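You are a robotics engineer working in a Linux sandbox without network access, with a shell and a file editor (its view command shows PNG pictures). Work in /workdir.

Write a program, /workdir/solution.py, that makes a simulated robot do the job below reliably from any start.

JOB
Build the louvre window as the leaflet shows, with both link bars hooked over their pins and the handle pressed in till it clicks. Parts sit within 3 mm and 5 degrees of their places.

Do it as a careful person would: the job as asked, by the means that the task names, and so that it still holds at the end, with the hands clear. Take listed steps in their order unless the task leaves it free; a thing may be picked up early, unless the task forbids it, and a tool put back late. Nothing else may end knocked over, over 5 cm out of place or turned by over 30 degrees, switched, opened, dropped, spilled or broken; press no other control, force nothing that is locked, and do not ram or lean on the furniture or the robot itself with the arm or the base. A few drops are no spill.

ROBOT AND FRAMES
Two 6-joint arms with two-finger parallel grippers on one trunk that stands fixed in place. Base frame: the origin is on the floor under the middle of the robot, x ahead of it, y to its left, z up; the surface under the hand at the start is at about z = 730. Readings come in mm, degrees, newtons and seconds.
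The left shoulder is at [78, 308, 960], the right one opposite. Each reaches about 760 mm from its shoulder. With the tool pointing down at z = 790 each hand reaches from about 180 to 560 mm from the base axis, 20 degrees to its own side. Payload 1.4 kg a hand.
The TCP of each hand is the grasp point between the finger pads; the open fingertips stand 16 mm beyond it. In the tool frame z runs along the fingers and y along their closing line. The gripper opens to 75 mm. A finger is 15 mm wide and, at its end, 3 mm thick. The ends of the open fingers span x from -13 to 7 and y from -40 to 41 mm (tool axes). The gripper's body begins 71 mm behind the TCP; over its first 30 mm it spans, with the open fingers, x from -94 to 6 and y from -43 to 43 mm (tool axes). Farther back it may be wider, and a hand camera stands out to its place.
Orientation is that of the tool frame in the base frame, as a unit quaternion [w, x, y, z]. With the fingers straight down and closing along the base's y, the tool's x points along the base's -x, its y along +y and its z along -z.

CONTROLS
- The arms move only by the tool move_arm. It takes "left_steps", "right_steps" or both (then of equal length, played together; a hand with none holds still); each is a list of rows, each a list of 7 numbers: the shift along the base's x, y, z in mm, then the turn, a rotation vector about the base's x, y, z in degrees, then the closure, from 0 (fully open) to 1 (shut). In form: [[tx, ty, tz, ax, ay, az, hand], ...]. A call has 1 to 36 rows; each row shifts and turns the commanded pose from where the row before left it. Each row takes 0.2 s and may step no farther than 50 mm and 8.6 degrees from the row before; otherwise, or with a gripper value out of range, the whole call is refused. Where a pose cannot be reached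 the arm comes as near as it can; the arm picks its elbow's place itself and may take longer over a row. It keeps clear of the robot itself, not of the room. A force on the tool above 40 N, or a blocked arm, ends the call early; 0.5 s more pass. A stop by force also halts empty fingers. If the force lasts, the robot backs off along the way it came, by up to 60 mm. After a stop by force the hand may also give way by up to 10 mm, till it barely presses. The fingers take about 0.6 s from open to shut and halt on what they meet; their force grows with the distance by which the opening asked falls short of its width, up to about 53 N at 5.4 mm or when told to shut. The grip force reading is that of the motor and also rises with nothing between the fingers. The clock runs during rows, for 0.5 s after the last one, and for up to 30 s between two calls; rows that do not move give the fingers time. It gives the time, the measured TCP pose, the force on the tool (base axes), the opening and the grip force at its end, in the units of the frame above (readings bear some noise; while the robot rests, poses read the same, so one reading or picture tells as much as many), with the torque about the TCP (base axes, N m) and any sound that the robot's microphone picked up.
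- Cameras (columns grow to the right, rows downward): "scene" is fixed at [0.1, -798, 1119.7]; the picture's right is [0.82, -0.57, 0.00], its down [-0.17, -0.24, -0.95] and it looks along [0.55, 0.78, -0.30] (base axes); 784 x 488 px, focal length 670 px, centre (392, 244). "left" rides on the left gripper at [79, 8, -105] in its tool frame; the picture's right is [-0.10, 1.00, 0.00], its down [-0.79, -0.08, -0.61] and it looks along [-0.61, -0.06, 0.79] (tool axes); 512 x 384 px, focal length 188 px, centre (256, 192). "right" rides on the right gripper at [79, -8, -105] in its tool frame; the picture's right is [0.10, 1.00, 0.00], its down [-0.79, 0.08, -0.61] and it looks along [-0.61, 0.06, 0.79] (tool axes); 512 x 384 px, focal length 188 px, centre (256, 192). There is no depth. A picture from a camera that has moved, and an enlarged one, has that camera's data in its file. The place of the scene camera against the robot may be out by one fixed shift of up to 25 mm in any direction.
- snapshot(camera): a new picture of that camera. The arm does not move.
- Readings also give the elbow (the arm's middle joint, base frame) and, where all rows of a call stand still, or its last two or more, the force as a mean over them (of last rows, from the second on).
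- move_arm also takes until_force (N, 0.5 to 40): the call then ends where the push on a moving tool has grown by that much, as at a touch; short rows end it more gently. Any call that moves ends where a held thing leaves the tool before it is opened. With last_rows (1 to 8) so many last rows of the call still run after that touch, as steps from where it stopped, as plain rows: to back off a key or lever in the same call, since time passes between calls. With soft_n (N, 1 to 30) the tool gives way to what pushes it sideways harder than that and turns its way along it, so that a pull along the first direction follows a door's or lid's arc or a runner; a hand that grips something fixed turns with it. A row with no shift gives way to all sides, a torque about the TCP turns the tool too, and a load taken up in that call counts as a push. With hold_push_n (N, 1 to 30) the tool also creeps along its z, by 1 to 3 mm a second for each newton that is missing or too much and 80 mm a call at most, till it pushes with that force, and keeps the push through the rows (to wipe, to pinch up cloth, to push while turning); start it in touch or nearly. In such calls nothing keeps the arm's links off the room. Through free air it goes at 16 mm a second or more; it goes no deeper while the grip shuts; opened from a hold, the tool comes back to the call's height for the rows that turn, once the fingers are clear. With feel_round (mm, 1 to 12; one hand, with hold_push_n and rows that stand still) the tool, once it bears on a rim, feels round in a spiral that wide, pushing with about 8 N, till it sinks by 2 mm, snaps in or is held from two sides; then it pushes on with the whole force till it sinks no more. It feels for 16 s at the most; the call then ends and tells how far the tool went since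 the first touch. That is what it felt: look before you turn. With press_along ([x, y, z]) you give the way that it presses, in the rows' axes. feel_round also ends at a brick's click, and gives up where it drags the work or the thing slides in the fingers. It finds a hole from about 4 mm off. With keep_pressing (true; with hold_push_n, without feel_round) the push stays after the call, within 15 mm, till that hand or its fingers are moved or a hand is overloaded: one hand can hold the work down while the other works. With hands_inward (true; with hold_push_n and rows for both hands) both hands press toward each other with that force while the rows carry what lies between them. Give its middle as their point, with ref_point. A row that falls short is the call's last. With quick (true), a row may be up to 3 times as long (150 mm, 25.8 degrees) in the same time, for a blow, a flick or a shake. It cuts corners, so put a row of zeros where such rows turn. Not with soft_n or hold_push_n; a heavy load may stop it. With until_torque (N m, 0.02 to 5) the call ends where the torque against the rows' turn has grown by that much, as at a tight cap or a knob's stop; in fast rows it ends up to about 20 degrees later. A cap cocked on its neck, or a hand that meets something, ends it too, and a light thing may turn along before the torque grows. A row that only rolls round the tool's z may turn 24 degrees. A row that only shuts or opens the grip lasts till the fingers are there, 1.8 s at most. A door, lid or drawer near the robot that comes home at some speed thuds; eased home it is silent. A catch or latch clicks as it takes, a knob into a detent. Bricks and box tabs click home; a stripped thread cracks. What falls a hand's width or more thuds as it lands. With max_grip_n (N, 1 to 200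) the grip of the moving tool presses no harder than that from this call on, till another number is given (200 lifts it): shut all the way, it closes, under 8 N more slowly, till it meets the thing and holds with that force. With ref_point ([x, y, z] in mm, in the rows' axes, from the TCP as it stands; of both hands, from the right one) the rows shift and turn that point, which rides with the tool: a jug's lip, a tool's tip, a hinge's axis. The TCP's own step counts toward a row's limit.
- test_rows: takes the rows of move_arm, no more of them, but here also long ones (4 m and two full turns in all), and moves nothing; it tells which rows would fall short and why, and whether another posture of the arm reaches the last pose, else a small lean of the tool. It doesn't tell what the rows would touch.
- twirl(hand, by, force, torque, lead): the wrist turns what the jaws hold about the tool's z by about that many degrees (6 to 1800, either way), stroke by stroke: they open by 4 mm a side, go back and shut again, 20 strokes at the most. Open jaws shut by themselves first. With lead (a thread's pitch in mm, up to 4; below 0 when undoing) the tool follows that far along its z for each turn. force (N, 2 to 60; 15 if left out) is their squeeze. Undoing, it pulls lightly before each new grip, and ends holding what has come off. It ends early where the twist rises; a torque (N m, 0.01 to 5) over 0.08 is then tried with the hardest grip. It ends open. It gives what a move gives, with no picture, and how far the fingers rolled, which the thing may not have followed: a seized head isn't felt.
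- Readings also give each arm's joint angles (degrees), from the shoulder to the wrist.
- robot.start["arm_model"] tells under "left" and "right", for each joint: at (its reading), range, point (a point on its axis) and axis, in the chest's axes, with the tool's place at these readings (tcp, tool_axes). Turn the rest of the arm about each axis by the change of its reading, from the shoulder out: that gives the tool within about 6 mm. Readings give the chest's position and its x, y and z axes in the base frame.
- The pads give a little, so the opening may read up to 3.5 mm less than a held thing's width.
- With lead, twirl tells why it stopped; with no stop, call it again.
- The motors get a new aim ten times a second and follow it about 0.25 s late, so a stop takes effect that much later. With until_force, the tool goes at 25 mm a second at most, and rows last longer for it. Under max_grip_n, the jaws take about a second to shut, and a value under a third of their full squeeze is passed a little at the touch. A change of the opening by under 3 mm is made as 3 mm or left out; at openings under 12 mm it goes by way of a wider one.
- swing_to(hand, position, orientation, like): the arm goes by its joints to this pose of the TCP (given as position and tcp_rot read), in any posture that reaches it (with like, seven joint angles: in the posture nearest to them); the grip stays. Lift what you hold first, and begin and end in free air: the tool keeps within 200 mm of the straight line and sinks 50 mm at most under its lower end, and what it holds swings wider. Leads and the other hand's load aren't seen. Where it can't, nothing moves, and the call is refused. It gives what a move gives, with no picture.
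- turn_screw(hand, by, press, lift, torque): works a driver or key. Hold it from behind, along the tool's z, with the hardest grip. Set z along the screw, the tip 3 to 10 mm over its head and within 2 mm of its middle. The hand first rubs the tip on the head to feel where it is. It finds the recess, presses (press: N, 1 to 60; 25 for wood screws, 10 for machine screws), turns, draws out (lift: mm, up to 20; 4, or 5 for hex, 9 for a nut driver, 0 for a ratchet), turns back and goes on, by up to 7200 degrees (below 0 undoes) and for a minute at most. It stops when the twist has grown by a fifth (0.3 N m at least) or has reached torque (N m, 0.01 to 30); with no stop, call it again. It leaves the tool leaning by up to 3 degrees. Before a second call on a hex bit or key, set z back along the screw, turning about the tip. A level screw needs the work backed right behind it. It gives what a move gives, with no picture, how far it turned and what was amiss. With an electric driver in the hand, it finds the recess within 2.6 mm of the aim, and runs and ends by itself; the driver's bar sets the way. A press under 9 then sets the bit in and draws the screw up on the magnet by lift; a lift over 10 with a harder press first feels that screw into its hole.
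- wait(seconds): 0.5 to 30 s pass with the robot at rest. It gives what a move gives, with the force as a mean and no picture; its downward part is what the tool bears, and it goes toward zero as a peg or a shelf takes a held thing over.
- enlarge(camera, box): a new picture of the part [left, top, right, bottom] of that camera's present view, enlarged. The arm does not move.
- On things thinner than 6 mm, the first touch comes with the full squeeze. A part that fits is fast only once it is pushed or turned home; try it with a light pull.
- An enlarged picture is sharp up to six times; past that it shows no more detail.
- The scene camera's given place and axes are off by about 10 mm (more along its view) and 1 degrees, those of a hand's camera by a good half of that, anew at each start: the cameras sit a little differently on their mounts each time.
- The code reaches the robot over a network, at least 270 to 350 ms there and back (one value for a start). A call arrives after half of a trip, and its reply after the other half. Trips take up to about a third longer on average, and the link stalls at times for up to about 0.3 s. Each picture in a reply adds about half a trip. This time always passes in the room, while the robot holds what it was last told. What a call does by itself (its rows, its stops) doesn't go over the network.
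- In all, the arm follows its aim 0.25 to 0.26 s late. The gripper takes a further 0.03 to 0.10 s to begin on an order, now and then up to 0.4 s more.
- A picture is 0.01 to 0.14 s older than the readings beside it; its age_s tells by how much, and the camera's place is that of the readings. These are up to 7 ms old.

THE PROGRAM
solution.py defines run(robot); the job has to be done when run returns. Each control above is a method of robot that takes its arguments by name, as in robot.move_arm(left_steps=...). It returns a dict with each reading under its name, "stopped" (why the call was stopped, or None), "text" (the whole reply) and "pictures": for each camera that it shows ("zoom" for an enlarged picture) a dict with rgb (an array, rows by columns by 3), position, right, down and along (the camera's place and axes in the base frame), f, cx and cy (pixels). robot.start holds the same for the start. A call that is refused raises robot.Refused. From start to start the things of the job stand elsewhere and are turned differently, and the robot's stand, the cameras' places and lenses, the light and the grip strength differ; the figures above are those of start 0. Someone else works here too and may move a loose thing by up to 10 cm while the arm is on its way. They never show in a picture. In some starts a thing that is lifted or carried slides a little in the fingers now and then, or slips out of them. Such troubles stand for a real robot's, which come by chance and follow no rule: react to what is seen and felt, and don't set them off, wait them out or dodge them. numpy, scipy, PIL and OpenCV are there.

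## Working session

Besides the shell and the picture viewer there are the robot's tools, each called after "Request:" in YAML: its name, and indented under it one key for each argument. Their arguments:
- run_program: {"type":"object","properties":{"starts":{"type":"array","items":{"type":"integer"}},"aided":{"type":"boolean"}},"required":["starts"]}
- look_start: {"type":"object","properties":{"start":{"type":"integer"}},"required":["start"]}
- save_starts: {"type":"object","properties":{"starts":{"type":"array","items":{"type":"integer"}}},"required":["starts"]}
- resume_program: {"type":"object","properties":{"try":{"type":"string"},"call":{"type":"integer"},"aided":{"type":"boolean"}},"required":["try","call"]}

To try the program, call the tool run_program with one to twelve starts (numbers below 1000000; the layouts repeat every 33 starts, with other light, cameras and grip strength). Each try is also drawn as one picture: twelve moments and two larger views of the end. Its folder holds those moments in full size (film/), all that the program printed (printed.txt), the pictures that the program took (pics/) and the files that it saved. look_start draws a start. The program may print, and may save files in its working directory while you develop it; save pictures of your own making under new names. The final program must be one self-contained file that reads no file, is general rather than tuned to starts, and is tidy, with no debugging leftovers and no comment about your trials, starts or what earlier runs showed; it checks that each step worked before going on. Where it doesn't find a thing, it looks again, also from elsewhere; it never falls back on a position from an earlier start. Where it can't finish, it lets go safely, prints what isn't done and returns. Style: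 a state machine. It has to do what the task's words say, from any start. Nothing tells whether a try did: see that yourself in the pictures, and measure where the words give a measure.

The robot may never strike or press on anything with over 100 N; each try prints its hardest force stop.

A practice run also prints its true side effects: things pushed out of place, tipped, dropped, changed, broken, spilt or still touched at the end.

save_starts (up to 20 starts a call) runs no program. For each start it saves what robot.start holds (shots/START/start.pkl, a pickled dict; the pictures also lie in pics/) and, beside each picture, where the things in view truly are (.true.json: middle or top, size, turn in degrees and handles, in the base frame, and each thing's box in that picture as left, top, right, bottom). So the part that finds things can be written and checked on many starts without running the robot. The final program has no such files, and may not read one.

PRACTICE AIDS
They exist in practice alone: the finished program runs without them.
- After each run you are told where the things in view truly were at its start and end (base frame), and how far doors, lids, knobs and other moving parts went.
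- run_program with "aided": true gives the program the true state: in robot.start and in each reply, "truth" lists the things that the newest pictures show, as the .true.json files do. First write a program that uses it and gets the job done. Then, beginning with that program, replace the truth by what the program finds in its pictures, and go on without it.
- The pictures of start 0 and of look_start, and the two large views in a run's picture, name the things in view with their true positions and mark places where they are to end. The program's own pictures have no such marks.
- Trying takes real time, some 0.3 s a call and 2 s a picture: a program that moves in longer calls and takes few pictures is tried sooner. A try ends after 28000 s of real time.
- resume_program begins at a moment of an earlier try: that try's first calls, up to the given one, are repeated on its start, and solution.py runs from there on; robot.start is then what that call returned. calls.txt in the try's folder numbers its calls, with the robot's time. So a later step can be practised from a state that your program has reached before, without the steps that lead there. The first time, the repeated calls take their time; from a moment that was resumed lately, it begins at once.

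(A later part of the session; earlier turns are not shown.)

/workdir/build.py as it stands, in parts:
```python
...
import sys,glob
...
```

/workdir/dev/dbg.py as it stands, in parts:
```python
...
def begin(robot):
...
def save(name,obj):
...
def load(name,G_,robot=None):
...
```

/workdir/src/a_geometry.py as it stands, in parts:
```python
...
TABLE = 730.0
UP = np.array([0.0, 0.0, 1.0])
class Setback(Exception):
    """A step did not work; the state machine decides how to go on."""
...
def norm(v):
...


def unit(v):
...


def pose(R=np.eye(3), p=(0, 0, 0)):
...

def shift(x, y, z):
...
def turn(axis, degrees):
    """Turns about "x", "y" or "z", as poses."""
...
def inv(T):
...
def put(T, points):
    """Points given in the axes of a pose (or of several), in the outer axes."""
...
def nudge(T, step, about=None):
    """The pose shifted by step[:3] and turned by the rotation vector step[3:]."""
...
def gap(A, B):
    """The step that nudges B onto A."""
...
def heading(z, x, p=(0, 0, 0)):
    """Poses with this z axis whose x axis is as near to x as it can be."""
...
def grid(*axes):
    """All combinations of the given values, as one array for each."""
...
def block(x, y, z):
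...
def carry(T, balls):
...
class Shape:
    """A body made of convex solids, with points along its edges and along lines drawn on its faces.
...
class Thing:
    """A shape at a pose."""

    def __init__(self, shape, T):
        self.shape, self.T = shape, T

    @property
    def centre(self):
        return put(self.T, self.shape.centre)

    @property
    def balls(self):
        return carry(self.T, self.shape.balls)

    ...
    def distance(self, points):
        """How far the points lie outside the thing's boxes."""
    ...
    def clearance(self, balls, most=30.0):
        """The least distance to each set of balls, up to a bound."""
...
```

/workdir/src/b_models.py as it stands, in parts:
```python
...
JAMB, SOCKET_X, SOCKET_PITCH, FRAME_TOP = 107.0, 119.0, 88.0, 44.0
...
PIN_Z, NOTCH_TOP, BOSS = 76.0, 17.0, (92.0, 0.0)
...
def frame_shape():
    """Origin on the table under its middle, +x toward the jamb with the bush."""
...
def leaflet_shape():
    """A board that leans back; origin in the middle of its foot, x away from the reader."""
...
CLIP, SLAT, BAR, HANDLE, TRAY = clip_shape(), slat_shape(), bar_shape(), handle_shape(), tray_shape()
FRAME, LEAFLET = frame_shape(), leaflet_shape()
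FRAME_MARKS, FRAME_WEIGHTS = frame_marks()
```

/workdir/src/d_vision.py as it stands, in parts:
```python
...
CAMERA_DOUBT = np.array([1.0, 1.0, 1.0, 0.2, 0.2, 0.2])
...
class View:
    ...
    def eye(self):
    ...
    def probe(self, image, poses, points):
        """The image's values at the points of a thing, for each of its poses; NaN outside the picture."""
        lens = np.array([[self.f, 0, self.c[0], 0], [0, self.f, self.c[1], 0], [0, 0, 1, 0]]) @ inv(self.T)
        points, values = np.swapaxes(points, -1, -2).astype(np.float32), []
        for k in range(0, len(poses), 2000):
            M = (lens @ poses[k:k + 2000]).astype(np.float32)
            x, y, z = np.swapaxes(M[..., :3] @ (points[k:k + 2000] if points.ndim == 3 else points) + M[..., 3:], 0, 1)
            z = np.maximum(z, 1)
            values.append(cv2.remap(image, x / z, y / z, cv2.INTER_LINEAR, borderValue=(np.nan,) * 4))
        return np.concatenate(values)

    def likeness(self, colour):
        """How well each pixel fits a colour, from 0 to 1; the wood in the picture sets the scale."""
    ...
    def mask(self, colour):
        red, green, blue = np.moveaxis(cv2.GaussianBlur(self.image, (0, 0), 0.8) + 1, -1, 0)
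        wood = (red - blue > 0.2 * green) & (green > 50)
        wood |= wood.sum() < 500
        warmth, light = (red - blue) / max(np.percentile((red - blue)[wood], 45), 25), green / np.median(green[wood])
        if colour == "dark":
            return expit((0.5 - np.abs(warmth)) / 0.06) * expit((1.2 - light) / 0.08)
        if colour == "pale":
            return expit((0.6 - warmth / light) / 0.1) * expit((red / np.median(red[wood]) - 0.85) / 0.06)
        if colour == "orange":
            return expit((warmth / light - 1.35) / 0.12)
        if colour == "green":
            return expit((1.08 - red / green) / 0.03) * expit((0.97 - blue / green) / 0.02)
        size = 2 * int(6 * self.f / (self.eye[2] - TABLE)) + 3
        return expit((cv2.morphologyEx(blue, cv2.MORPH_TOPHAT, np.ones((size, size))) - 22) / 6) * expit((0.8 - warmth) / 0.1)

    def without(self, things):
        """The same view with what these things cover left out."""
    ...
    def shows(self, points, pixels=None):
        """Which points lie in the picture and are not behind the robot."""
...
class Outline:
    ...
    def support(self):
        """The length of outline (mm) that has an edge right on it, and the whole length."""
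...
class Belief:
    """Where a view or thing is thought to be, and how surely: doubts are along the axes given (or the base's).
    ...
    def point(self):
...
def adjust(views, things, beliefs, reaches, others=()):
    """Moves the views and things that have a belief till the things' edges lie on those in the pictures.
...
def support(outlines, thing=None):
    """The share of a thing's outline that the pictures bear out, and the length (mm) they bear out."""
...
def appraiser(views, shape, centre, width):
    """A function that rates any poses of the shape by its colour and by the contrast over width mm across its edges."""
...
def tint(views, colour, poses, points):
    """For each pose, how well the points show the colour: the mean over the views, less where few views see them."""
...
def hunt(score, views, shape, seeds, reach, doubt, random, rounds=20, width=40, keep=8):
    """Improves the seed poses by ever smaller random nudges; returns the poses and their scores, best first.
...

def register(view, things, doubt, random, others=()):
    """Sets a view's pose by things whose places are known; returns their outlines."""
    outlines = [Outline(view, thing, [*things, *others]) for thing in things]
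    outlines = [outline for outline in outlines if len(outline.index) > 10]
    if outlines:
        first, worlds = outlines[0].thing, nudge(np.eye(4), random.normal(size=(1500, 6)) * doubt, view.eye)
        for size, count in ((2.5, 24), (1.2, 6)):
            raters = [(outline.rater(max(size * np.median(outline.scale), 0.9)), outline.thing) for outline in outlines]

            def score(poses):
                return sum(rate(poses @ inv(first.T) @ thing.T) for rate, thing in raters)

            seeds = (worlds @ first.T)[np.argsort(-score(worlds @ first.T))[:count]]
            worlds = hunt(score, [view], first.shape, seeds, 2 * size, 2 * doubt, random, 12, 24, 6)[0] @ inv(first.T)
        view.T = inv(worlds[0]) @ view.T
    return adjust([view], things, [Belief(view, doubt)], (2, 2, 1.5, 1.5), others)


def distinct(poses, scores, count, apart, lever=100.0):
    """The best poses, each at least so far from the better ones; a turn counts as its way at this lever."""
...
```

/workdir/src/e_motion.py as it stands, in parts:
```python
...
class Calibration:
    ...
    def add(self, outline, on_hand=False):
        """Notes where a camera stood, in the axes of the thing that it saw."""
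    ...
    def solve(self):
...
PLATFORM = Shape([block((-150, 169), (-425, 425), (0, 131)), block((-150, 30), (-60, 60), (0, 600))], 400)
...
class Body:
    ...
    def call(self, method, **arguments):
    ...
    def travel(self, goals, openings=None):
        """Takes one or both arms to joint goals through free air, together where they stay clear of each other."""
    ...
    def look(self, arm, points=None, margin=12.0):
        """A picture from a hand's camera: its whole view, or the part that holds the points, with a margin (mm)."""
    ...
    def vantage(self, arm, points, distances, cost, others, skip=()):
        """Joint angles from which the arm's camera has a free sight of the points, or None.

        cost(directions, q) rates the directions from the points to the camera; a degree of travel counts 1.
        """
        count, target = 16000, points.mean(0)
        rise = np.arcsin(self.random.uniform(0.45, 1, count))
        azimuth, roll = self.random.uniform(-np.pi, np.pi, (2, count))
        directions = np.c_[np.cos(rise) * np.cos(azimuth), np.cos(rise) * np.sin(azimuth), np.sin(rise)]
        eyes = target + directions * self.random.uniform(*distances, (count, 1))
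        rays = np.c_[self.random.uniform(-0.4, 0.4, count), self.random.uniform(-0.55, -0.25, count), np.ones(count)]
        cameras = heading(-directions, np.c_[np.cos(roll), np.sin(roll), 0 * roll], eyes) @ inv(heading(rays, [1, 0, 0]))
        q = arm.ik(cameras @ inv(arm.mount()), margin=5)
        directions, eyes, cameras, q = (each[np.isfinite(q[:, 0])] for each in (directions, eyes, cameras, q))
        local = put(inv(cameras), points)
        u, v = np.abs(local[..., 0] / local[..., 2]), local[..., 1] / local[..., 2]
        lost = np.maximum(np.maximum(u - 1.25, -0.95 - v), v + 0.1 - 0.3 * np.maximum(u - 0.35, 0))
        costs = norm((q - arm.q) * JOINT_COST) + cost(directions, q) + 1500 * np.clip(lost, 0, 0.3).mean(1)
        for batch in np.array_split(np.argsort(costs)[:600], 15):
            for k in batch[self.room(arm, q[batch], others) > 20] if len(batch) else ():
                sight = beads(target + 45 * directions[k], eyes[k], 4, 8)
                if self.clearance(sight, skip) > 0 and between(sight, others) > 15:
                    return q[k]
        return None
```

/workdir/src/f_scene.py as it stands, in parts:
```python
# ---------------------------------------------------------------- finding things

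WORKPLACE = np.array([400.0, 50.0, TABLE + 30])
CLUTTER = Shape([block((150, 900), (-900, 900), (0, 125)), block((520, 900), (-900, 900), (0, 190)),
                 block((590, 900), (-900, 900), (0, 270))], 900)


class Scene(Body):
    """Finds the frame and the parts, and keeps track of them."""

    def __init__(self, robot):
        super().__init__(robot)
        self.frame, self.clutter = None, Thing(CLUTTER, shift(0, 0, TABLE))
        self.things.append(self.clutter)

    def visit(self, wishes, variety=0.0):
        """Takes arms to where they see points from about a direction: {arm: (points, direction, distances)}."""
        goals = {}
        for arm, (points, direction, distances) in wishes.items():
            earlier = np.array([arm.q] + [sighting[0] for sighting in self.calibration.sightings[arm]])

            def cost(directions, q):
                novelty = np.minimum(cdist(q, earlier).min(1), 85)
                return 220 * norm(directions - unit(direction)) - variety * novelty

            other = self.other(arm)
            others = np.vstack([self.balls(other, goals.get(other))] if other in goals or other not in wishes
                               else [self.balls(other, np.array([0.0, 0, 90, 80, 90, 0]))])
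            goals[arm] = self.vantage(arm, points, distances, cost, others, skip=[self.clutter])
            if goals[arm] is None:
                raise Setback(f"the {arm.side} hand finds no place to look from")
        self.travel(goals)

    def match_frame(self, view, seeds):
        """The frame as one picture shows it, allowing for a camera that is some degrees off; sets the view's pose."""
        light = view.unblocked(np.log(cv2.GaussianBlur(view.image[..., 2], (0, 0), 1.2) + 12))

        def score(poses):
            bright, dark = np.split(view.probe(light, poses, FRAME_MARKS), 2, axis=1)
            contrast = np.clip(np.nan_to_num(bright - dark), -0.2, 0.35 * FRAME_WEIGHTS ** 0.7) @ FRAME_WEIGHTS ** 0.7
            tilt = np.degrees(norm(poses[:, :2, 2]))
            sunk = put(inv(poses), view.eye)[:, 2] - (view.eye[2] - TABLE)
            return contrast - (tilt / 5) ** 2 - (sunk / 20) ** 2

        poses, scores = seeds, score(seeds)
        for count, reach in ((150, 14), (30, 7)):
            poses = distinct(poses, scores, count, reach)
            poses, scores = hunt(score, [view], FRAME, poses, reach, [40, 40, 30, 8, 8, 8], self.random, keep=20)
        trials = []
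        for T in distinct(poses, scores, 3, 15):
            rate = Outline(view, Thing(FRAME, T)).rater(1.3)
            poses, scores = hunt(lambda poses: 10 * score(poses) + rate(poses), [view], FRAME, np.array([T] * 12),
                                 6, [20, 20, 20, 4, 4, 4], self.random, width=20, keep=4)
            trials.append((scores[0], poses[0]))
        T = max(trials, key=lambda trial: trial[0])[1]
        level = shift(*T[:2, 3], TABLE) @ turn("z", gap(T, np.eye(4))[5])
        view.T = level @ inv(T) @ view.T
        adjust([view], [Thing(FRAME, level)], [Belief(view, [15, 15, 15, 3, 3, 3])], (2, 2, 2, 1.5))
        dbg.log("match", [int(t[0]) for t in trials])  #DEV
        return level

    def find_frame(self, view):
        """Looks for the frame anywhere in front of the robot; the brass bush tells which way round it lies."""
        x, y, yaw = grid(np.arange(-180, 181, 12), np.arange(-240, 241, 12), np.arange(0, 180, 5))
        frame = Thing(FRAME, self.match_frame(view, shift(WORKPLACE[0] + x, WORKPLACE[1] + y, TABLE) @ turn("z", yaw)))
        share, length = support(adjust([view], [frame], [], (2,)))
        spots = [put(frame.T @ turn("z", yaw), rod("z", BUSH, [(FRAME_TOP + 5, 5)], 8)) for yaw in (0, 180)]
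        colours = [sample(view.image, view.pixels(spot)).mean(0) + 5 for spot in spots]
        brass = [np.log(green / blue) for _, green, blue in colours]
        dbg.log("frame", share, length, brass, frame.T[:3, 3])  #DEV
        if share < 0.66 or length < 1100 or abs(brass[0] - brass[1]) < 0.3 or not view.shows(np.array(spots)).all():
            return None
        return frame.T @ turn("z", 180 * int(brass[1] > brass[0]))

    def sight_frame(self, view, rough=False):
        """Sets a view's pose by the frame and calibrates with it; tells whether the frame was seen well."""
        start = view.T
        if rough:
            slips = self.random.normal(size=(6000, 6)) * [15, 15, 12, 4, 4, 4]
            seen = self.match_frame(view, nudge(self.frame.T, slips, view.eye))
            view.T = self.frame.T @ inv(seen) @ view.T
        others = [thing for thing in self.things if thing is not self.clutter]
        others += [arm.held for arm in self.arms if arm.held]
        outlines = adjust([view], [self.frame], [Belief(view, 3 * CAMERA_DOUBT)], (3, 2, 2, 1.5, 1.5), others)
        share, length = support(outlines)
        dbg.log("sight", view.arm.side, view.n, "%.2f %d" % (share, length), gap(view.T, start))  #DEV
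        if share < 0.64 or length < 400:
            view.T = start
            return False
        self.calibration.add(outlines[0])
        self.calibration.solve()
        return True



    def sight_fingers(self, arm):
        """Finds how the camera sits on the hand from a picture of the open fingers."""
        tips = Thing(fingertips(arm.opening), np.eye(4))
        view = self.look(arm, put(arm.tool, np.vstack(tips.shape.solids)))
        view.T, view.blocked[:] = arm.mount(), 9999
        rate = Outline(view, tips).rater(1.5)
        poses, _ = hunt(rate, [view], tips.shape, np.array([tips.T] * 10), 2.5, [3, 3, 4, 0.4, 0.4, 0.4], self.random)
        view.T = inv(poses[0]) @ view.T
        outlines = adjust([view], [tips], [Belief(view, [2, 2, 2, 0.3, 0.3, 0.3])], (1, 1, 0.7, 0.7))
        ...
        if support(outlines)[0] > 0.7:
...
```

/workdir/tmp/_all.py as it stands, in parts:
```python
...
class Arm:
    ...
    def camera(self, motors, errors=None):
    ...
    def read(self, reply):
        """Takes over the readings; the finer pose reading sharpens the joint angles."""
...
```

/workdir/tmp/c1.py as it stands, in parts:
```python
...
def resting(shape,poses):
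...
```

View /workdir/tmp/s1.png

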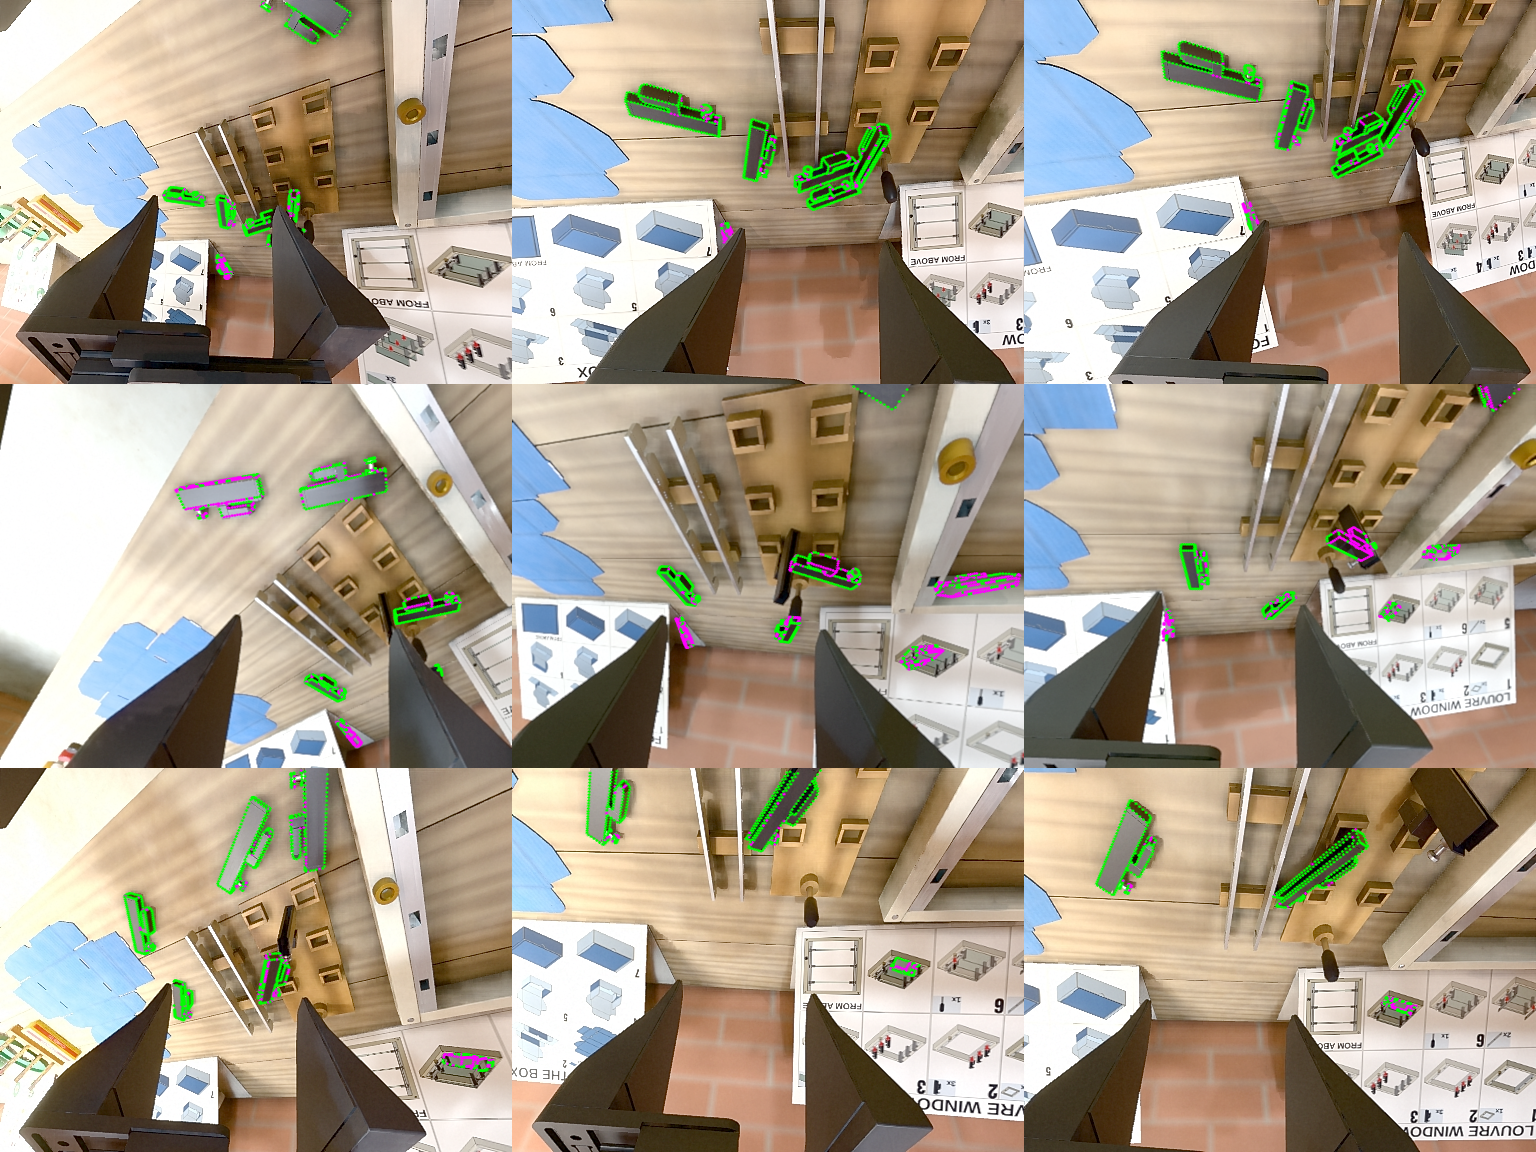

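```bash
cd /workdir && python - <<'E'
s=open('src/d_vision.py').read()
s=s.replace('''            return expit((0.5 - np.abs(warmth)) / 0.06) * expit((1.2 - light) / 0.08)
''','''            return expit((0.5 + 2 * np.maximum(0.45 - light, 0) - np.abs(warmth)) / 0.06) * expit((1.2 - light) / 0.08)
''')
s=s.replace('''def register(view''','''def resting(shape, poses):
    """Rates poses by how likely it is that the shape has come to rest in them."""
    balls = carry(poses, shape.balls[::len(shape.balls) // 40 + 1])
    height = (balls[..., 2] - balls[..., 3]).min(-1) - TABLE
    return -(np.minimum(height + 2, 0) / 12) ** 2 - np.clip(height - 2, 0, 60) / 400


def tumbled(views, shape, low, high, solids, random):
    """Poses in which a long, dark thing may lie in a part of the table, judged by colour alone."""
    spots = shift(*grid(*(np.arange(a, b, 7) for a, b in zip(low, high)), TABLE + np.arange(7, 65, 8)))
    merit = tint(views, shape.colour, spots, np.zeros((1, 3)))
    spots, merit = spots[merit > 0.6], merit[merit > 0.6]
    for thing in solids:
        merit[thing.distance(spots[:, :3, 3]) < 2] = 0
    spots = spots[np.argsort(-merit)[:min(1500, np.count_nonzero(merit))]]
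    yaw, pitch = grid(np.arange(0, 180, 12), (-55, -32, -14, 0, 14, 32, 55))
    lines = (spots[:, None] @ np.vstack([turn("z", yaw) @ turn("y", 90 + pitch), [np.eye(4)]])).reshape(-1, 4, 4)
    half, middle = np.ptp(shape.spots[:, 2]) / 2, np.median(shape.spots, 0)
    lines = lines[lines[:, 2, 3] - half * np.abs(lines[:, 2, 2]) > TABLE]
    merit = tint(views, shape.colour, lines, block([0], [0], np.linspace(-half, half, 7)))
    lines = random.permutation(lines[np.argsort(-merit)[:min(8000, np.sum(merit > 0.6))]])[:1400]
    flip, roll = grid((0, 180), np.arange(0, 360, 45))
    return (lines[:, None] @ turn("x", flip) @ turn("z", roll) @ shift(*-middle)).reshape(-1, 4, 4)


def search(views, shape, seeds, doubt, widths, limit, least, random, prior=lambda poses: 0):
    """Up to so many things of the shape, found from the seeds; what one covers is left out for the next."""
    found = []
    while len(found) < limit and len(seeds):
        rest, poses, centre = [view.without(found) for view in views], seeds, put(seeds, shape.centre).mean(0)
        for stage, width in enumerate(widths, 1):
            rate = appraiser(rest, shape, centre, width)
            scores = rate(poses) + prior(poses)
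            if stage == 1:
                seeds = seeds[np.argsort(-scores)[:6 * len(seeds) // 10 + 1]]
            poses = distinct(poses, scores, 48 // stage, 2 * width, shape.radius / 2)
            poses, scores = hunt(lambda poses: rate(poses) + prior(poses), views, shape, poses, 2.5 * width, doubt,
                                 random, 12, 30, 48 // (stage + 1))
        new, fill = [], np.c_[shape.spots, np.zeros(len(shape.spots))] if shape.balls is None else shape.balls
        for T, score in zip(poses, scores):
            if score > max(least, scores[0] - 0.25) and len(found + new) < limit and all(
                    thing.clearance(carry(T, fill)) > (15 if thing in new else -3) for thing in found + new):
                new.append(Thing(shape, T))
                new[-1].score = score  #DEV
        for thing in new:
            seeds = seeds[thing.distance(put(seeds, shape.spots[::4])).min(1, initial=9) > min(shape.radius / 8 - 7, 8)]
        found += new
        if not new:
            break
    return found


def register(view''')
s=s.replace('''        return np.concatenate(values)

    def likeness''','''        return np.concatenate(values) if values else np.zeros((0, points.shape[-1]))

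    def likeness''')
open('src/d_vision.py','w').write(s)

s=open('src/a_geometry.py').read()
s=s.replace('''    """A shape at a pose."""

    def __init__(self, shape, T):
        self.shape, self.T = shape, T
''','''    """A shape at a pose. A part also notes how well the pictures bore it out, and its place in the frame once seated."""

    def __init__(self, shape, T):
        self.shape, self.T, self.merit, self.seat = shape, T, 0.0, None
''')
open('src/a_geometry.py','w').write(s)

s=open('src/b_models.py').read()
s=s.replace("FRAME, LEAFLET = frame_shape(), leaflet_shape()\n","FRAME, LEAFLET = frame_shape(), leaflet_shape()\nBAR_RACK = Shape([block((x - 10, x + 10), (-20, 20), (0, 14)) for x in (-45, 45)], 20)\n")
open('src/b_models.py','w').write(s)

s=open('src/e_motion.py').read()
s=s.replace("self.random.uniform(-0.4, 0.4, count)","self.random.uniform(-0.55, 0.55, count)")
open('src/e_motion.py','w').write(s)

s=open('src/f_scene.py').read()
a=s.index("    def match_frame"); b=s.index("    def sight_frame"); c=s.index("    def sight_fingers")
keep=s[a:b]; fingers=s[c:]
head='''# ---------------------------------------------------------------- finding things

WORKPLACE = np.array([400.0, 50.0, TABLE + 30])
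UNKNOWN = Shape([block((150, 900), (-900, 900), (0, 125)), block((500, 900), (-900, 900), (0, 190)),
                 block((570, 900), (-900, 900), (0, 270))], 900)
OUTSKIRTS = Shape([block((150, 900), (-900, -600), (0, 110)), block((150, 900), (580, 900), (0, 110)),
                   block((660, 900), (360, 900), (0, 270)), block((840, 900), (-900, 900), (0, 400))], 900)
FLAT_DOUBT = np.array([15, 15, 0.01, 0.01, 0.01, 8])
SURE = 0.62


class Scene(Body):
    """Finds the frame and the parts, and keeps track of them."""

    def __init__(self, robot):
        super().__init__(robot)
        self.frame, self.tray, self.unknown = None, None, Thing(UNKNOWN, shift(0, 0, TABLE))
        self.things += [self.unknown, Thing(OUTSKIRTS, shift(0, 0, TABLE))]
        self.wide_views = []

    def loose(self, shape):
        return [thing for thing in self.things if thing.shape is shape and thing.seat is None]

    def solids(self):
        """The things that pictures show as modelled, held ones included."""
        things = self.things + [arm.held for arm in self.arms if arm.held]
        return [thing for thing in things if thing.shape not in (UNKNOWN, OUTSKIRTS, BAR_RACK)]

    def visit(self, wishes):
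        """Takes arms to where they see points: {arm: (points, distances, cost of the directions and joint angles)}."""
        goals = {}
        for arm, wish in wishes.items():
            other = self.other(arm)
            q = np.array([0.0, 0, 90, 80, 90, 0]) if other in wishes and other not in goals else goals.get(other)
            goals[arm] = self.vantage(arm, *wish, self.balls(other, q), skip=[self.unknown])
            if goals[arm] is None:
                raise Setback(f"the {arm.side} hand finds no place to look from")
        self.travel(goals)

    def tour(self, points, distances, count):
        """Takes arms, one stop after the other, to see their points from directions far apart: {arm: points}."""
        earlier = {arm: [] for arm in points}

        def cost(arm):
            return lambda directions, q: 200 * (1 - directions[:, 2]) - 320 * np.minimum(
                cdist(directions, [-UP, *earlier[arm]]).min(1), 0.75)

        for _ in range(count):
            self.visit({arm: (points[arm], distances, cost(arm)) for arm in points})
            for arm in points:
                earlier[arm].append(unit(arm.camera(arm.motors)[:3, 3] - points[arm].mean(0)))
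            yield

    # -- the frame

'''
rest='''    def sight(self, view, landmark, rough=False):
        """Sets a view's pose by a landmark and calibrates with it; tells whether the landmark was seen well."""
        view.T = start = view.arm.camera(view.motors)
        if rough:
            slips = self.random.normal(size=(6000, 6)) * [15, 15, 12, 4, 4, 4]
            view.T = landmark.T @ inv(self.match_frame(view, nudge(landmark.T, slips, view.eye))) @ view.T
        outlines = register(view, [landmark], (2 if rough else 4) * CAMERA_DOUBT, self.random, self.solids())
        share, length = support(outlines)
        dbg.log("sight", view.arm.side, view.n, "%.2f %d" % (share, length), gap(view.T, start))  #DEV
        if share < 0.66 or length < 500:
            view.T = start
            return False
        self.calibration.add(outlines[0])
        self.calibration.solve()
        return True

'''+fingers+'''
    def locate_frame(self):
        """Finds the frame, and calibrates both arms by seeing it in many postures."""
        points = WORKPLACE + block((-170, 170), (-200, 200), [0])
        for _ in self.tour({arm: points + [0, -60 * arm.sign, 0] for arm in self.arms}, (380, 460), 5):
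            views = [self.look(arm) for arm in self.arms]
            T = next(filter(np.any, map(self.find_frame, 2 * views)), None)
            if T is not None:
                break
        else:
            raise Setback("the frame is nowhere to be seen")
        self.frame = Thing(FRAME, T)
        self.things.append(self.frame)
        points = put(T, block((-140, 140), (-140, 140), [FRAME_TOP]))
        for x, y in ((0.1, 0.65), (-0.4, 0.45), (0, 0.2), None), :
            pass
'''
tail='''
    def locate_frame(self):
        """Finds the frame, and calibrates both arms by seeing it in many postures."""
        def wish(arm, points, distances, x, y):
            earlier = np.array([arm.q] + [sighting[0] for sighting in self.calibration.sightings[arm]])
            return points, distances, lambda directions, q: (220 * norm(directions - unit([x, -y * arm.sign, 0.85]))
                                                             - 2 * np.minimum(cdist(q, earlier).min(1), 85) * bool(self.frame))

        points = WORKPLACE + block((-170, 170), (-200, 200), [0])
        for stop, lean in enumerate([(-0.1, 0.45), (0.1, 0.7), (-0.4, 0.45), (0, 0.2)] * 2):
            distances = (300, 400) if self.frame else (380, 460)
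            self.visit({arm: wish(arm, points, distances, *lean) for arm in (self.right, self.left)})
            views = [self.look(arm) for arm in (self.right, self.left)]
            self.wide_views += views
            for view in 2 * views:
                if not self.frame:
                    self.find_frame(view)
            if self.frame:
                points = put(self.frame.T, block((-140, 140), (-140, 140), [FRAME_TOP]))
                for view in views:
                    self.sight(view, self.frame, rough=True) or self.sight(view, self.frame, rough=True)
                if min(map(len, self.calibration.sightings.values())) >= 4:
                    return
        raise Setback("the frame can't be seen well enough")

    # -- the parts

    def refresh(self, views):
        for view in views:
            view.T = view.arm.camera(view.motors)
        return views

    def find_standing(self, views, shape, xs, ys, yaws, limit, least, widths, height=0.0, doubt=FLAT_DOUBT):
        """Things that stand upright, at about a known height, anywhere in a part of the table."""
        x, y, yaw = grid(xs, ys, yaws)
        seeds = shift(x, y, TABLE + height) @ turn("z", yaw)
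        merit = tint(views, shape.colour, seeds, shape.spots)
        seeds = seeds[np.argsort(-merit)[:8000]]
        for thing in self.solids():
            seeds = seeds[thing.distance(put(seeds, shape.spots[::3])).min(1, initial=9) > 0]

        def prior(poses):
            return -((poses[:, 2, 3] - TABLE - height) / 25) ** 2 - 3 * (1 - poses[:, 2, 2])

        found = search(views, shape, seeds, doubt, widths, limit, least, self.random, prior)
        dbg.log("standing", shape.colour, [(gap(t.T, shift(0, 0, 0)), round(float(t.score), 2)) for t in found])  #DEV
        self.things += found
        return found

    def find_tumbled(self, views, shape, low, high, limit):
        """Dark parts that lie any way up in a part of the table; they replace those that were known there."""
        self.things = [thing for thing in self.things if not (
            thing in self.loose(shape) and (low < thing.centre[:2]).all() and (thing.centre[:2] < high).all())]
        known = [thing for thing in self.solids() if thing.shape.colour in ("dark", "pale") or thing.shape is PLATFORM]
        rest = [view.without(known) for view in views]
        seeds = tumbled(rest, shape, low, high, self.solids(), self.random)
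        found = search(rest, shape, seeds, [10, 10, 8, 20, 20, 20], (3, 1.5), limit + 1, 0.45, self.random,
                       lambda poses: resting(shape, poses))
        beliefs = [Belief(view, CAMERA_DOUBT) for view in views] + [Belief(thing, [3, 3, 3, 8, 8, 8]) for thing in found]
        outlines = adjust(views, found, beliefs, (2, 2, 1.5, 1.5), self.solids())
        for thing in found:
            thing.merit = support(outlines, thing)[0] * min(1, support(outlines, thing)[1] / 300)
            dbg.log("tumbled", thing.centre, "%.2f %.2f %d" % (thing.score, *support(outlines, thing)), thing.T[2, :3])  #DEV
        self.things += sorted((thing for thing in found if thing.merit > 0.4), key=lambda thing: -thing.merit)[:limit]

    def find_racked(self, views, shape, limit):
        """Slats or bars that stand on edge in their rack."""
        self.things = [thing for thing in self.things if thing not in self.loose(shape)]
        side = 1 if shape is SLAT else -1
        found = self.find_standing(views, shape, np.arange(260, 640, 12), side * np.arange(0, 580, 4), np.arange(-21, 22, 3),
                                   limit, 0.3, (4, 3, 1.5), 6.0, [15, 15, 2, 4, 1, 5])
        for thing in found:
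            thing.merit = 1.0
        if shape is BAR and found:
            self.things = [thing for thing in self.things if thing.shape is not BAR_RACK]
            self.things += [Thing(BAR_RACK, heading(UP, bar.T[:3, 0], [*bar.T[:2, 3], TABLE])) for bar in found]

    def find_handle(self, views):
        """The handle, where it stands in the tray's boss."""
        x, y, _ = put(self.tray.T, [*BOSS, 0])
        self.things.remove(self.tray)
        for handle in self.find_standing(views, HANDLE, x + np.arange(-9, 10, 3), y + np.arange(-9, 10, 3), [0], 1, 0.2,
                                         (2.5, 1.2), 6.0, [5, 5, 1, 5, 5, 0.1]):
            handle.merit = 1.0
        self.things.append(self.tray)

    def survey(self):
        """Looks over the table on both sides of the frame and notes all that is on it."""
        near, far = block((170, 480), (-540, -40), [TABLE + 15]), block((440, 780), (-520, -60), [TABLE + 15])
        rack = block((260, 620), (110, 470), [TABLE + 70])
        views = {arm: [] for arm in self.arms}
        for _ in self.tour({self.right: near, self.left: rack}, (340, 420), 3):
            for arm, points in ((self.right, near), (self.left, rack)):
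                self.wide_views.append(self.look(arm))
                self.sight(self.wide_views[-1], self.frame)
                views[arm].append(self.look(arm, points))
            views[self.right].append(self.look(self.right, far))
        self.things.remove(self.unknown)
        self.find_standing(self.refresh(self.wide_views), LEAFLET, np.arange(460, 860, 25), np.arange(-900, 400, 25),
                           np.arange(-16, 17, 8), 2, 0.45, (14, 6), doubt=FLAT_DOUBT * [2, 2, 1, 1, 1, 1])
        self.things.append(self.unknown)
        self.unknown.shape = LOW_THINGS
        for _ in self.tour({self.right: far}, (290, 380), 2):
            views[self.right].append(self.look(self.right, far))
        self.things.remove(self.unknown)
        self.find_racked(self.refresh(views[self.left]), SLAT, 3)
        views = self.refresh(views[self.right])
        for self.tray in self.find_standing(views, TRAY, np.arange(260, 640, 14), np.arange(-450, 0, 14),
                                            np.arange(0, 360, 10), 1, 0.3, (5, 2)):
            for view in views:
                self.sight(view, self.tray)
            self.find_handle(self.refresh(views))
        self.find_racked(views, BAR, 2)
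        self.find_tumbled(views, CLIP, np.array([180, -580]), np.array([800, 20]), 6)

    def inspect(self, arm, centre, shape, limit, reach=85.0):
        """Takes a close look from three sides at the dark parts around a point."""
        points = centre + block((-reach, reach), (-reach, reach), [0])
        views = [self.look(arm, points) for _ in self.tour({arm: points}, (210, 290), 3)]
        self.find_tumbled(views, shape, centre[:2] - reach, centre[:2] + reach, limit)
'''
rest=rest[:rest.index("\n    def locate_frame")]
keep=keep.replace('''        if share < 0.66 or length < 1100 or abs(brass[0] - brass[1]) < 0.3 or not view.shows(np.array(spots)).all():
            return None
        return frame.T @ turn("z", 180 * int(brass[1] > brass[0]))
''','''        if share > 0.66 and length > 1100 and abs(brass[0] - brass[1]) > 0.3 and view.shows(np.array(spots)).all():
            self.frame = Thing(FRAME, frame.T @ turn("z", 180 * int(brass[1] > brass[0])))
            self.things.append(self.frame)
''').replace('''which way round it lies."""
''','''which way round it lies."""
        view.T = view.arm.camera(view.motors)
''')
head=head.replace("OUTSKIRTS = Shape","LOW_THINGS = Shape([block((150, 900), (-900, 900), (0, 110))], 900)\nOUTSKIRTS = Shape").replace("not in (UNKNOWN, OUTSKIRTS","not in (UNKNOWN, LOW_THINGS, OUTSKIRTS")
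open('src/f_scene.py','w').write(head+keep+rest+tail)
E
cat > probe2.py <<'E'
def run(robot):
    dbg.G=globals(); dbg.begin(robot); S=Scene(robot); L,R=S.arms; truth={}
    def note(r):
        for t in r.get('truth',[]): truth[t['name'],tuple(t['centre'])]=t
    note(robot.start); call=S.call
    def call2(m,**k): r=call(m,**k); note(r); return r
    S.call=call2
    try:
        S.locate_frame()
        for a in S.arms: S.sight_fingers(a)
        S.survey()
        dbg.log(S.calibration.chi,L.errors,R.errors); S.first=[(t.shape,t.T.copy(),t.merit) for t in S.things]; S.n1=len(dbg.VIEWS)
        C=np.array([t['centre'] for t in truth.values() if 'clip' in t['name']]); D=cdist(C,C)
        c=C[(np.exp(-(D/60)**2).sum(1)+C[:,2]/30+C[:,0]/400).argmax()]
        S.inspect(R,c,CLIP,4)
        for sh,arm in ((BAR,R),(HANDLE,R),(SLAT,L)):
            P=np.vstack([t.corners for t in S.loose(sh)][:2])
            for _ in S.tour({arm:P},(200,280) if sh is not HANDLE else (170,250),2): S.look(arm,P).tag=sh.colour
    finally:
        del S.call
        for v in dbg.VIEWS: v.masks={}
        dbg.save('data.pkl',(S,dbg.VIEWS,list(truth.values())))
E
python build.py probe2.py; cat > tmp/mk.py <<'E'
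import sys; sys.path.insert(0,'dev')
from S import *; import S as SS, old, time
S,V,tr=old.load('015_start39')
for v in V: v.masks={}
S.things=[S.things[0],S.frame]; S.random=np.random.default_rng(0)
R=[v for v in V if getattr(v,'tag','')=='right']; L=[v for v in V if getattr(v,'tag','')=='left']; W=[V[i] for i in (0,1,2,3,6,7,8,9)]
S.find_standing(W+R[:3], LEAFLET, np.arange(460, 860, 25), np.arange(-900, 400, 25),np.arange(-16, 17, 8), 2, 0.45, (14, 6), doubt=FLAT_DOUBT * [2, 2, 1, 1, 1, 1])
S.find_racked(L,SLAT,3)
for v in R: S.sight(v,S.frame)
S.refresh(R)
for S.tray in S.find_standing(R, TRAY, np.arange(260, 640, 14), np.arange(-450, 0, 14),np.arange(0, 360, 10), 1, 0.3, (5, 2)):
    for v in R: S.sight(v,S.tray)
    S.find_handle(S.refresh(R))
S.find_racked(R,BAR,2)
S.find_tumbled(R, CLIP, np.array([180, -580]), np.array([800, 20]), 6)
print([(t['name'],t['centre']) for t in tr])
E
python tmp/mk.py
```

```text
Traceback (most recent call last):
  File "/workdir/tmp/mk.py", line 3, in <module>
    S,V,tr=old.load('015_start39')
           ~~~~~~~~^^^^^^^^^^^^^^^
  File "/workdir/dev/old.py", line 4, in load
    S,V,tr=dbg.load(f'/workdir/runs/{k}/data.pkl',vars(SS)); c=S.calibration
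           ~~~~~~~~^^^^^^^^^^^^^^^^^^^^^^^^^^^^^^^^^^^^^^^^
  File "/workdir/dev/dbg.py", line 43, in load
    return U(open(name,'rb')).load()
           ~~~~~~~~~~~~~~~~~~~~~~~^^
  File "/workdir/dev/dbg.py", line 42, in persistent_load
    def persistent_load(s,p): return robot if p[0]=='robot' else G_[p[1]]
                                                                 ~~^^^^^^
KeyError: 'CLUTTER'
```

```bash
cd /workdir && sed -i 's/else G_\[p\[1\]\]/else G_.get(p[1])/' dev/dbg.py && sed -i 's/^S.things=\[S.things\[0\],S.frame\]/S.frame.seat=S.things[0].seat=None; S.things=[S.things[0],S.frame]/' tmp/mk.py && python tmp/mk.py
```

```text
[   7] standing pale [(array([629.68,  -3.65, 730.01,  -0.  ,   0.  ,   7.49]), 0.54)]
[   9] standing green [(array([460.87, 352.07, 733.63,   0.23,  -0.78,   0.08]), 0.71), (array([458.78, 296.67, 735.12,   0.02,   0.51,   0.16]), 0.7), (array([459.23, 242.09, 734.23,   0.21,   0.2 ,   0.1 ]), 0.64)]
[   9] sight right 10 0.80 974 [-2.48 14.04  2.12 -2.47 -0.68 -0.26]
[  10] sight right 12 0.66 1140 [ 1.16 -2.86  0.53  0.65 -0.7  -0.1 ]
[  10] sight right 14 0.82 808 [-2.9  13.    6.49 -1.59 -0.35 -0.07]
[  10] sight right 16 0.76 725 [ 0.57 -3.97  6.02  0.48  0.63  0.13]
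[  11] sight right 17 0.74 796 [-3.91 -0.67  0.64  0.24 -0.02 -0.19]
[  11] sight right 18 0.78 732 [-0.36 -2.83  3.09  0.24  0.1   0.07]
[  15] standing orange [(array([ 458.44, -209.16,  729.97,   -0.04,    0.02,    0.05]), 0.65)]
[  15] sight right 10 0.78 1076 [-1.1  -8.01 -1.53  1.31 -0.3   0.05]
[  15] sight right 12 0.74 1009 [-0.74  4.14 -2.39 -0.18 -0.27  0.17]
[  16] sight right 14 0.63 813 [-3.93  0.9  -9.96  0.37 -0.88 -0.06]
[  16] sight right 16 0.74 627 [-1.74 -2.18 -2.79  0.4  -0.38 -0.17]
[  16] sight right 17 0.72 808 [-0.72  0.35 -1.77 -0.03 -0.14  0.1 ]
[  17] sight right 18 0.71 699 [-1.35 -1.33 -2.39  0.31 -0.41 -0.13]
[  18] standing dark [(array([ 560.81, -203.77,  736.7 ,    2.86,   -7.23,    0.2 ]), 0.92)]
[  22] standing gleaming [(array([ 457.68, -337.59,  737.5 ,    2.25,    0.4 ,   -0.09]), 0.88), (array([ 457.78, -297.99,  737.01,    0.72,    0.76,   -0.09]), 0.84)]
[  34] tumbled [ 464.1  -253.24  752.08] 1.01 0.86 2611 [-0.45  0.88 -0.11]
[  34] tumbled [ 466.33 -446.15  739.28] 1.00 0.83 2279 [0.11 0.99 0.  ]
[  34] tumbled [ 390.41 -202.48  782.18] 0.93 0.63 975 [ 0.    0.01 -1.  ]
[  34] tumbled [ 303.02 -153.4   738.21] 1.05 0.82 1042 [0.12 0.99 0.01]
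[  34] tumbled [ 315.99 -412.49  739.85] 0.94 0.83 1109 [ 0.13  0.99 -0.  ]
[  34] tumbled [ 301.96 -222.22  738.31] 0.92 0.83 1313 [ 0.1   1.   -0.01]
[  34] tumbled [ 184.05 -123.89  737.91] 0.73 0.39 326 [0.2  0.97 0.1 ]
[('louvre frame', [422.0, 39.0, 761.0]), ('glass slat', [462.0, 350.0, 786.0]), ('glass slat', [462.0, 295.0, 786.0]), ('glass slat', [462.0, 240.0, 786.0]), ('slat clip', [306.0, -152.0, 738.0]), ('slat clip', [319.0, -411.0, 738.0]), ('slat clip', [467.0, -252.0, 751.0]), ('slat clip', [394.0, -200.0, 781.0]), ('slat clip', [470.0, -444.0, 738.0]), ('slat clip', [305.0, -221.0, 738.0]), ('link bar', [462.0, -297.0, 748.0]), ('link bar', [462.0, -337.0, 748.0]), ('louvre handle', [554.0, -207.0, 776.0]), ('blue mailer left front ear', [274.0, -563.0, 731.0]), ('blue mailer left inner wall', [357.0, -495.0, 731.0]), ('blue mailer left wall top', [357.0, -526.0, 731.0]), ('louvre leaflet', [713.0, 9.0, 863.0]), ('blue mailer left back ear', [440.0, -563.0, 731.0])]
```

```bash
cd /workdir && python - <<'E'
s=open('src/d_vision.py').read()
s=s.replace('''                return sum(rate(poses @ inv(first.T) @ thing.T) for rate, thing in raters)
''','''                slip = norm(gap(first.T @ inv(poses) @ view.T, view.T) / doubt)
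                return sum(rate(poses @ inv(first.T) @ thing.T) for rate, thing in raters) / (1 + 0.012 * slip ** 2)
''')
open('src/d_vision.py','w').write(s)
s=open('src/f_scene.py').read()
a=s.index("    def find_handle"); b=s.index("    def survey")
s=s[:a]+'''    def find_handle(self, views):
        """The handle, where it stands in the tray's boss."""
        stand = self.tray.T @ shift(*BOSS, 6)
        seeds = nudge(stand, self.random.normal(size=(300, 6)) * [1, 1, 1, 4, 4, 0])
        for handle in search(views, HANDLE, seeds, [2, 2, 1, 4, 4, 0.1], (2.5, 1.2), 1, 0.3, self.random,
                             lambda poses: -np.sum((gap(poses, stand) / [10, 10, 10, 30, 30, 99]) ** 2, -1)):
            dbg.log("handle", gap(handle.T, stand), handle.score)  #DEV
            handle.merit = 1.0
            self.things.append(handle)

'''+s[b:]
s=s.replace("if share < 0.66 or length < 500:","if share < 0.66 or length < 4.5 * landmark.shape.radius:")
s=s.replace("2, 0.45, (14, 6)","2, 0.33, (14, 6)")
open('src/f_scene.py','w').write(s)
E
python tmp/mk.py | cut -c1-200 | head -20; python build.py probe2.py
```

```text
[   9] standing pale [(array([629.68,  -3.65, 730.01,  -0.  ,   0.  ,   7.49]), 0.54)]
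[  13] standing green [(array([460.87, 352.07, 733.63,   0.23,  -0.78,   0.08]), 0.71), (array([458.78, 296.67, 735.12,   0.02,   0.51,   0.16]), 0.7), (array([459.23, 242.09, 734.23,   0.21,   0.2 , 
[  13] sight right 10 0.86 1063 [ 0.59 -1.7  -0.86  0.8  -0.23 -0.24]
[  14] sight right 12 0.66 1130 [ 0.71 -1.05  1.55  0.62 -0.49  0.01]
[  15] sight right 14 0.81 807 [-1.18  7.56  5.49 -0.38 -0.68  0.13]
[  15] sight right 16 0.78 734 [-0.56 -1.68  4.15  0.06  0.28  0.07]
[  15] sight right 17 0.75 806 [-4.02 -0.65  1.84  0.23 -0.   -0.08]
[  15] sight right 18 0.81 762 [-1.96 -1.34  2.9   0.14 -0.02  0.01]
[  19] standing orange [(array([ 457.34, -212.44,  729.98,    0.01,   -0.  ,    1.96]), 0.49)]
[  19] sight right 10 0.78 1070 [ -4.72 -12.3   -0.82   0.19  -0.11   1.94]
[  20] sight right 12 0.74 1009 [-0.67  3.34 -0.75  0.44 -0.82  0.04]
[  20] sight right 14 0.67 866 [-1.33  1.74 -0.19  0.16 -0.13  0.11]
[  21] sight right 16 0.74 632 [-0.94 -1.98 -1.27  0.21 -0.28 -0.17]
[  21] sight right 17 0.72 806 [-0.5   0.33 -0.8  -0.07 -0.13  0.07]
[  22] sight right 18 0.71 702 [-1.01 -0.64 -1.03  0.1  -0.33 -0.15]
[  22] handle [ 2.03  0.4   1.05 -0.45 -2.25 -0.62] 0.7806436492330708
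[  26] standing gleaming [(array([ 458.09, -337.5 ,  736.41,    1.32,    0.24,    0.08]), 0.86), (array([ 458.9 , -297.73,  736.18,    0.53,    0.48,    0.14]), 0.81)]
[  39] tumbled [ 303.73 -152.74  737.1 ] 1.03 0.81 1034 [0.12 0.99 0.01]
[  39] tumbled [ 466.8  -445.52  738.27] 1.01 0.83 2275 [0.1  0.99 0.  ]
[  39] tumbled [ 464.64 -252.83  751.38] 1.00 0.86 2626 [-0.45  0.88 -0.11]
```

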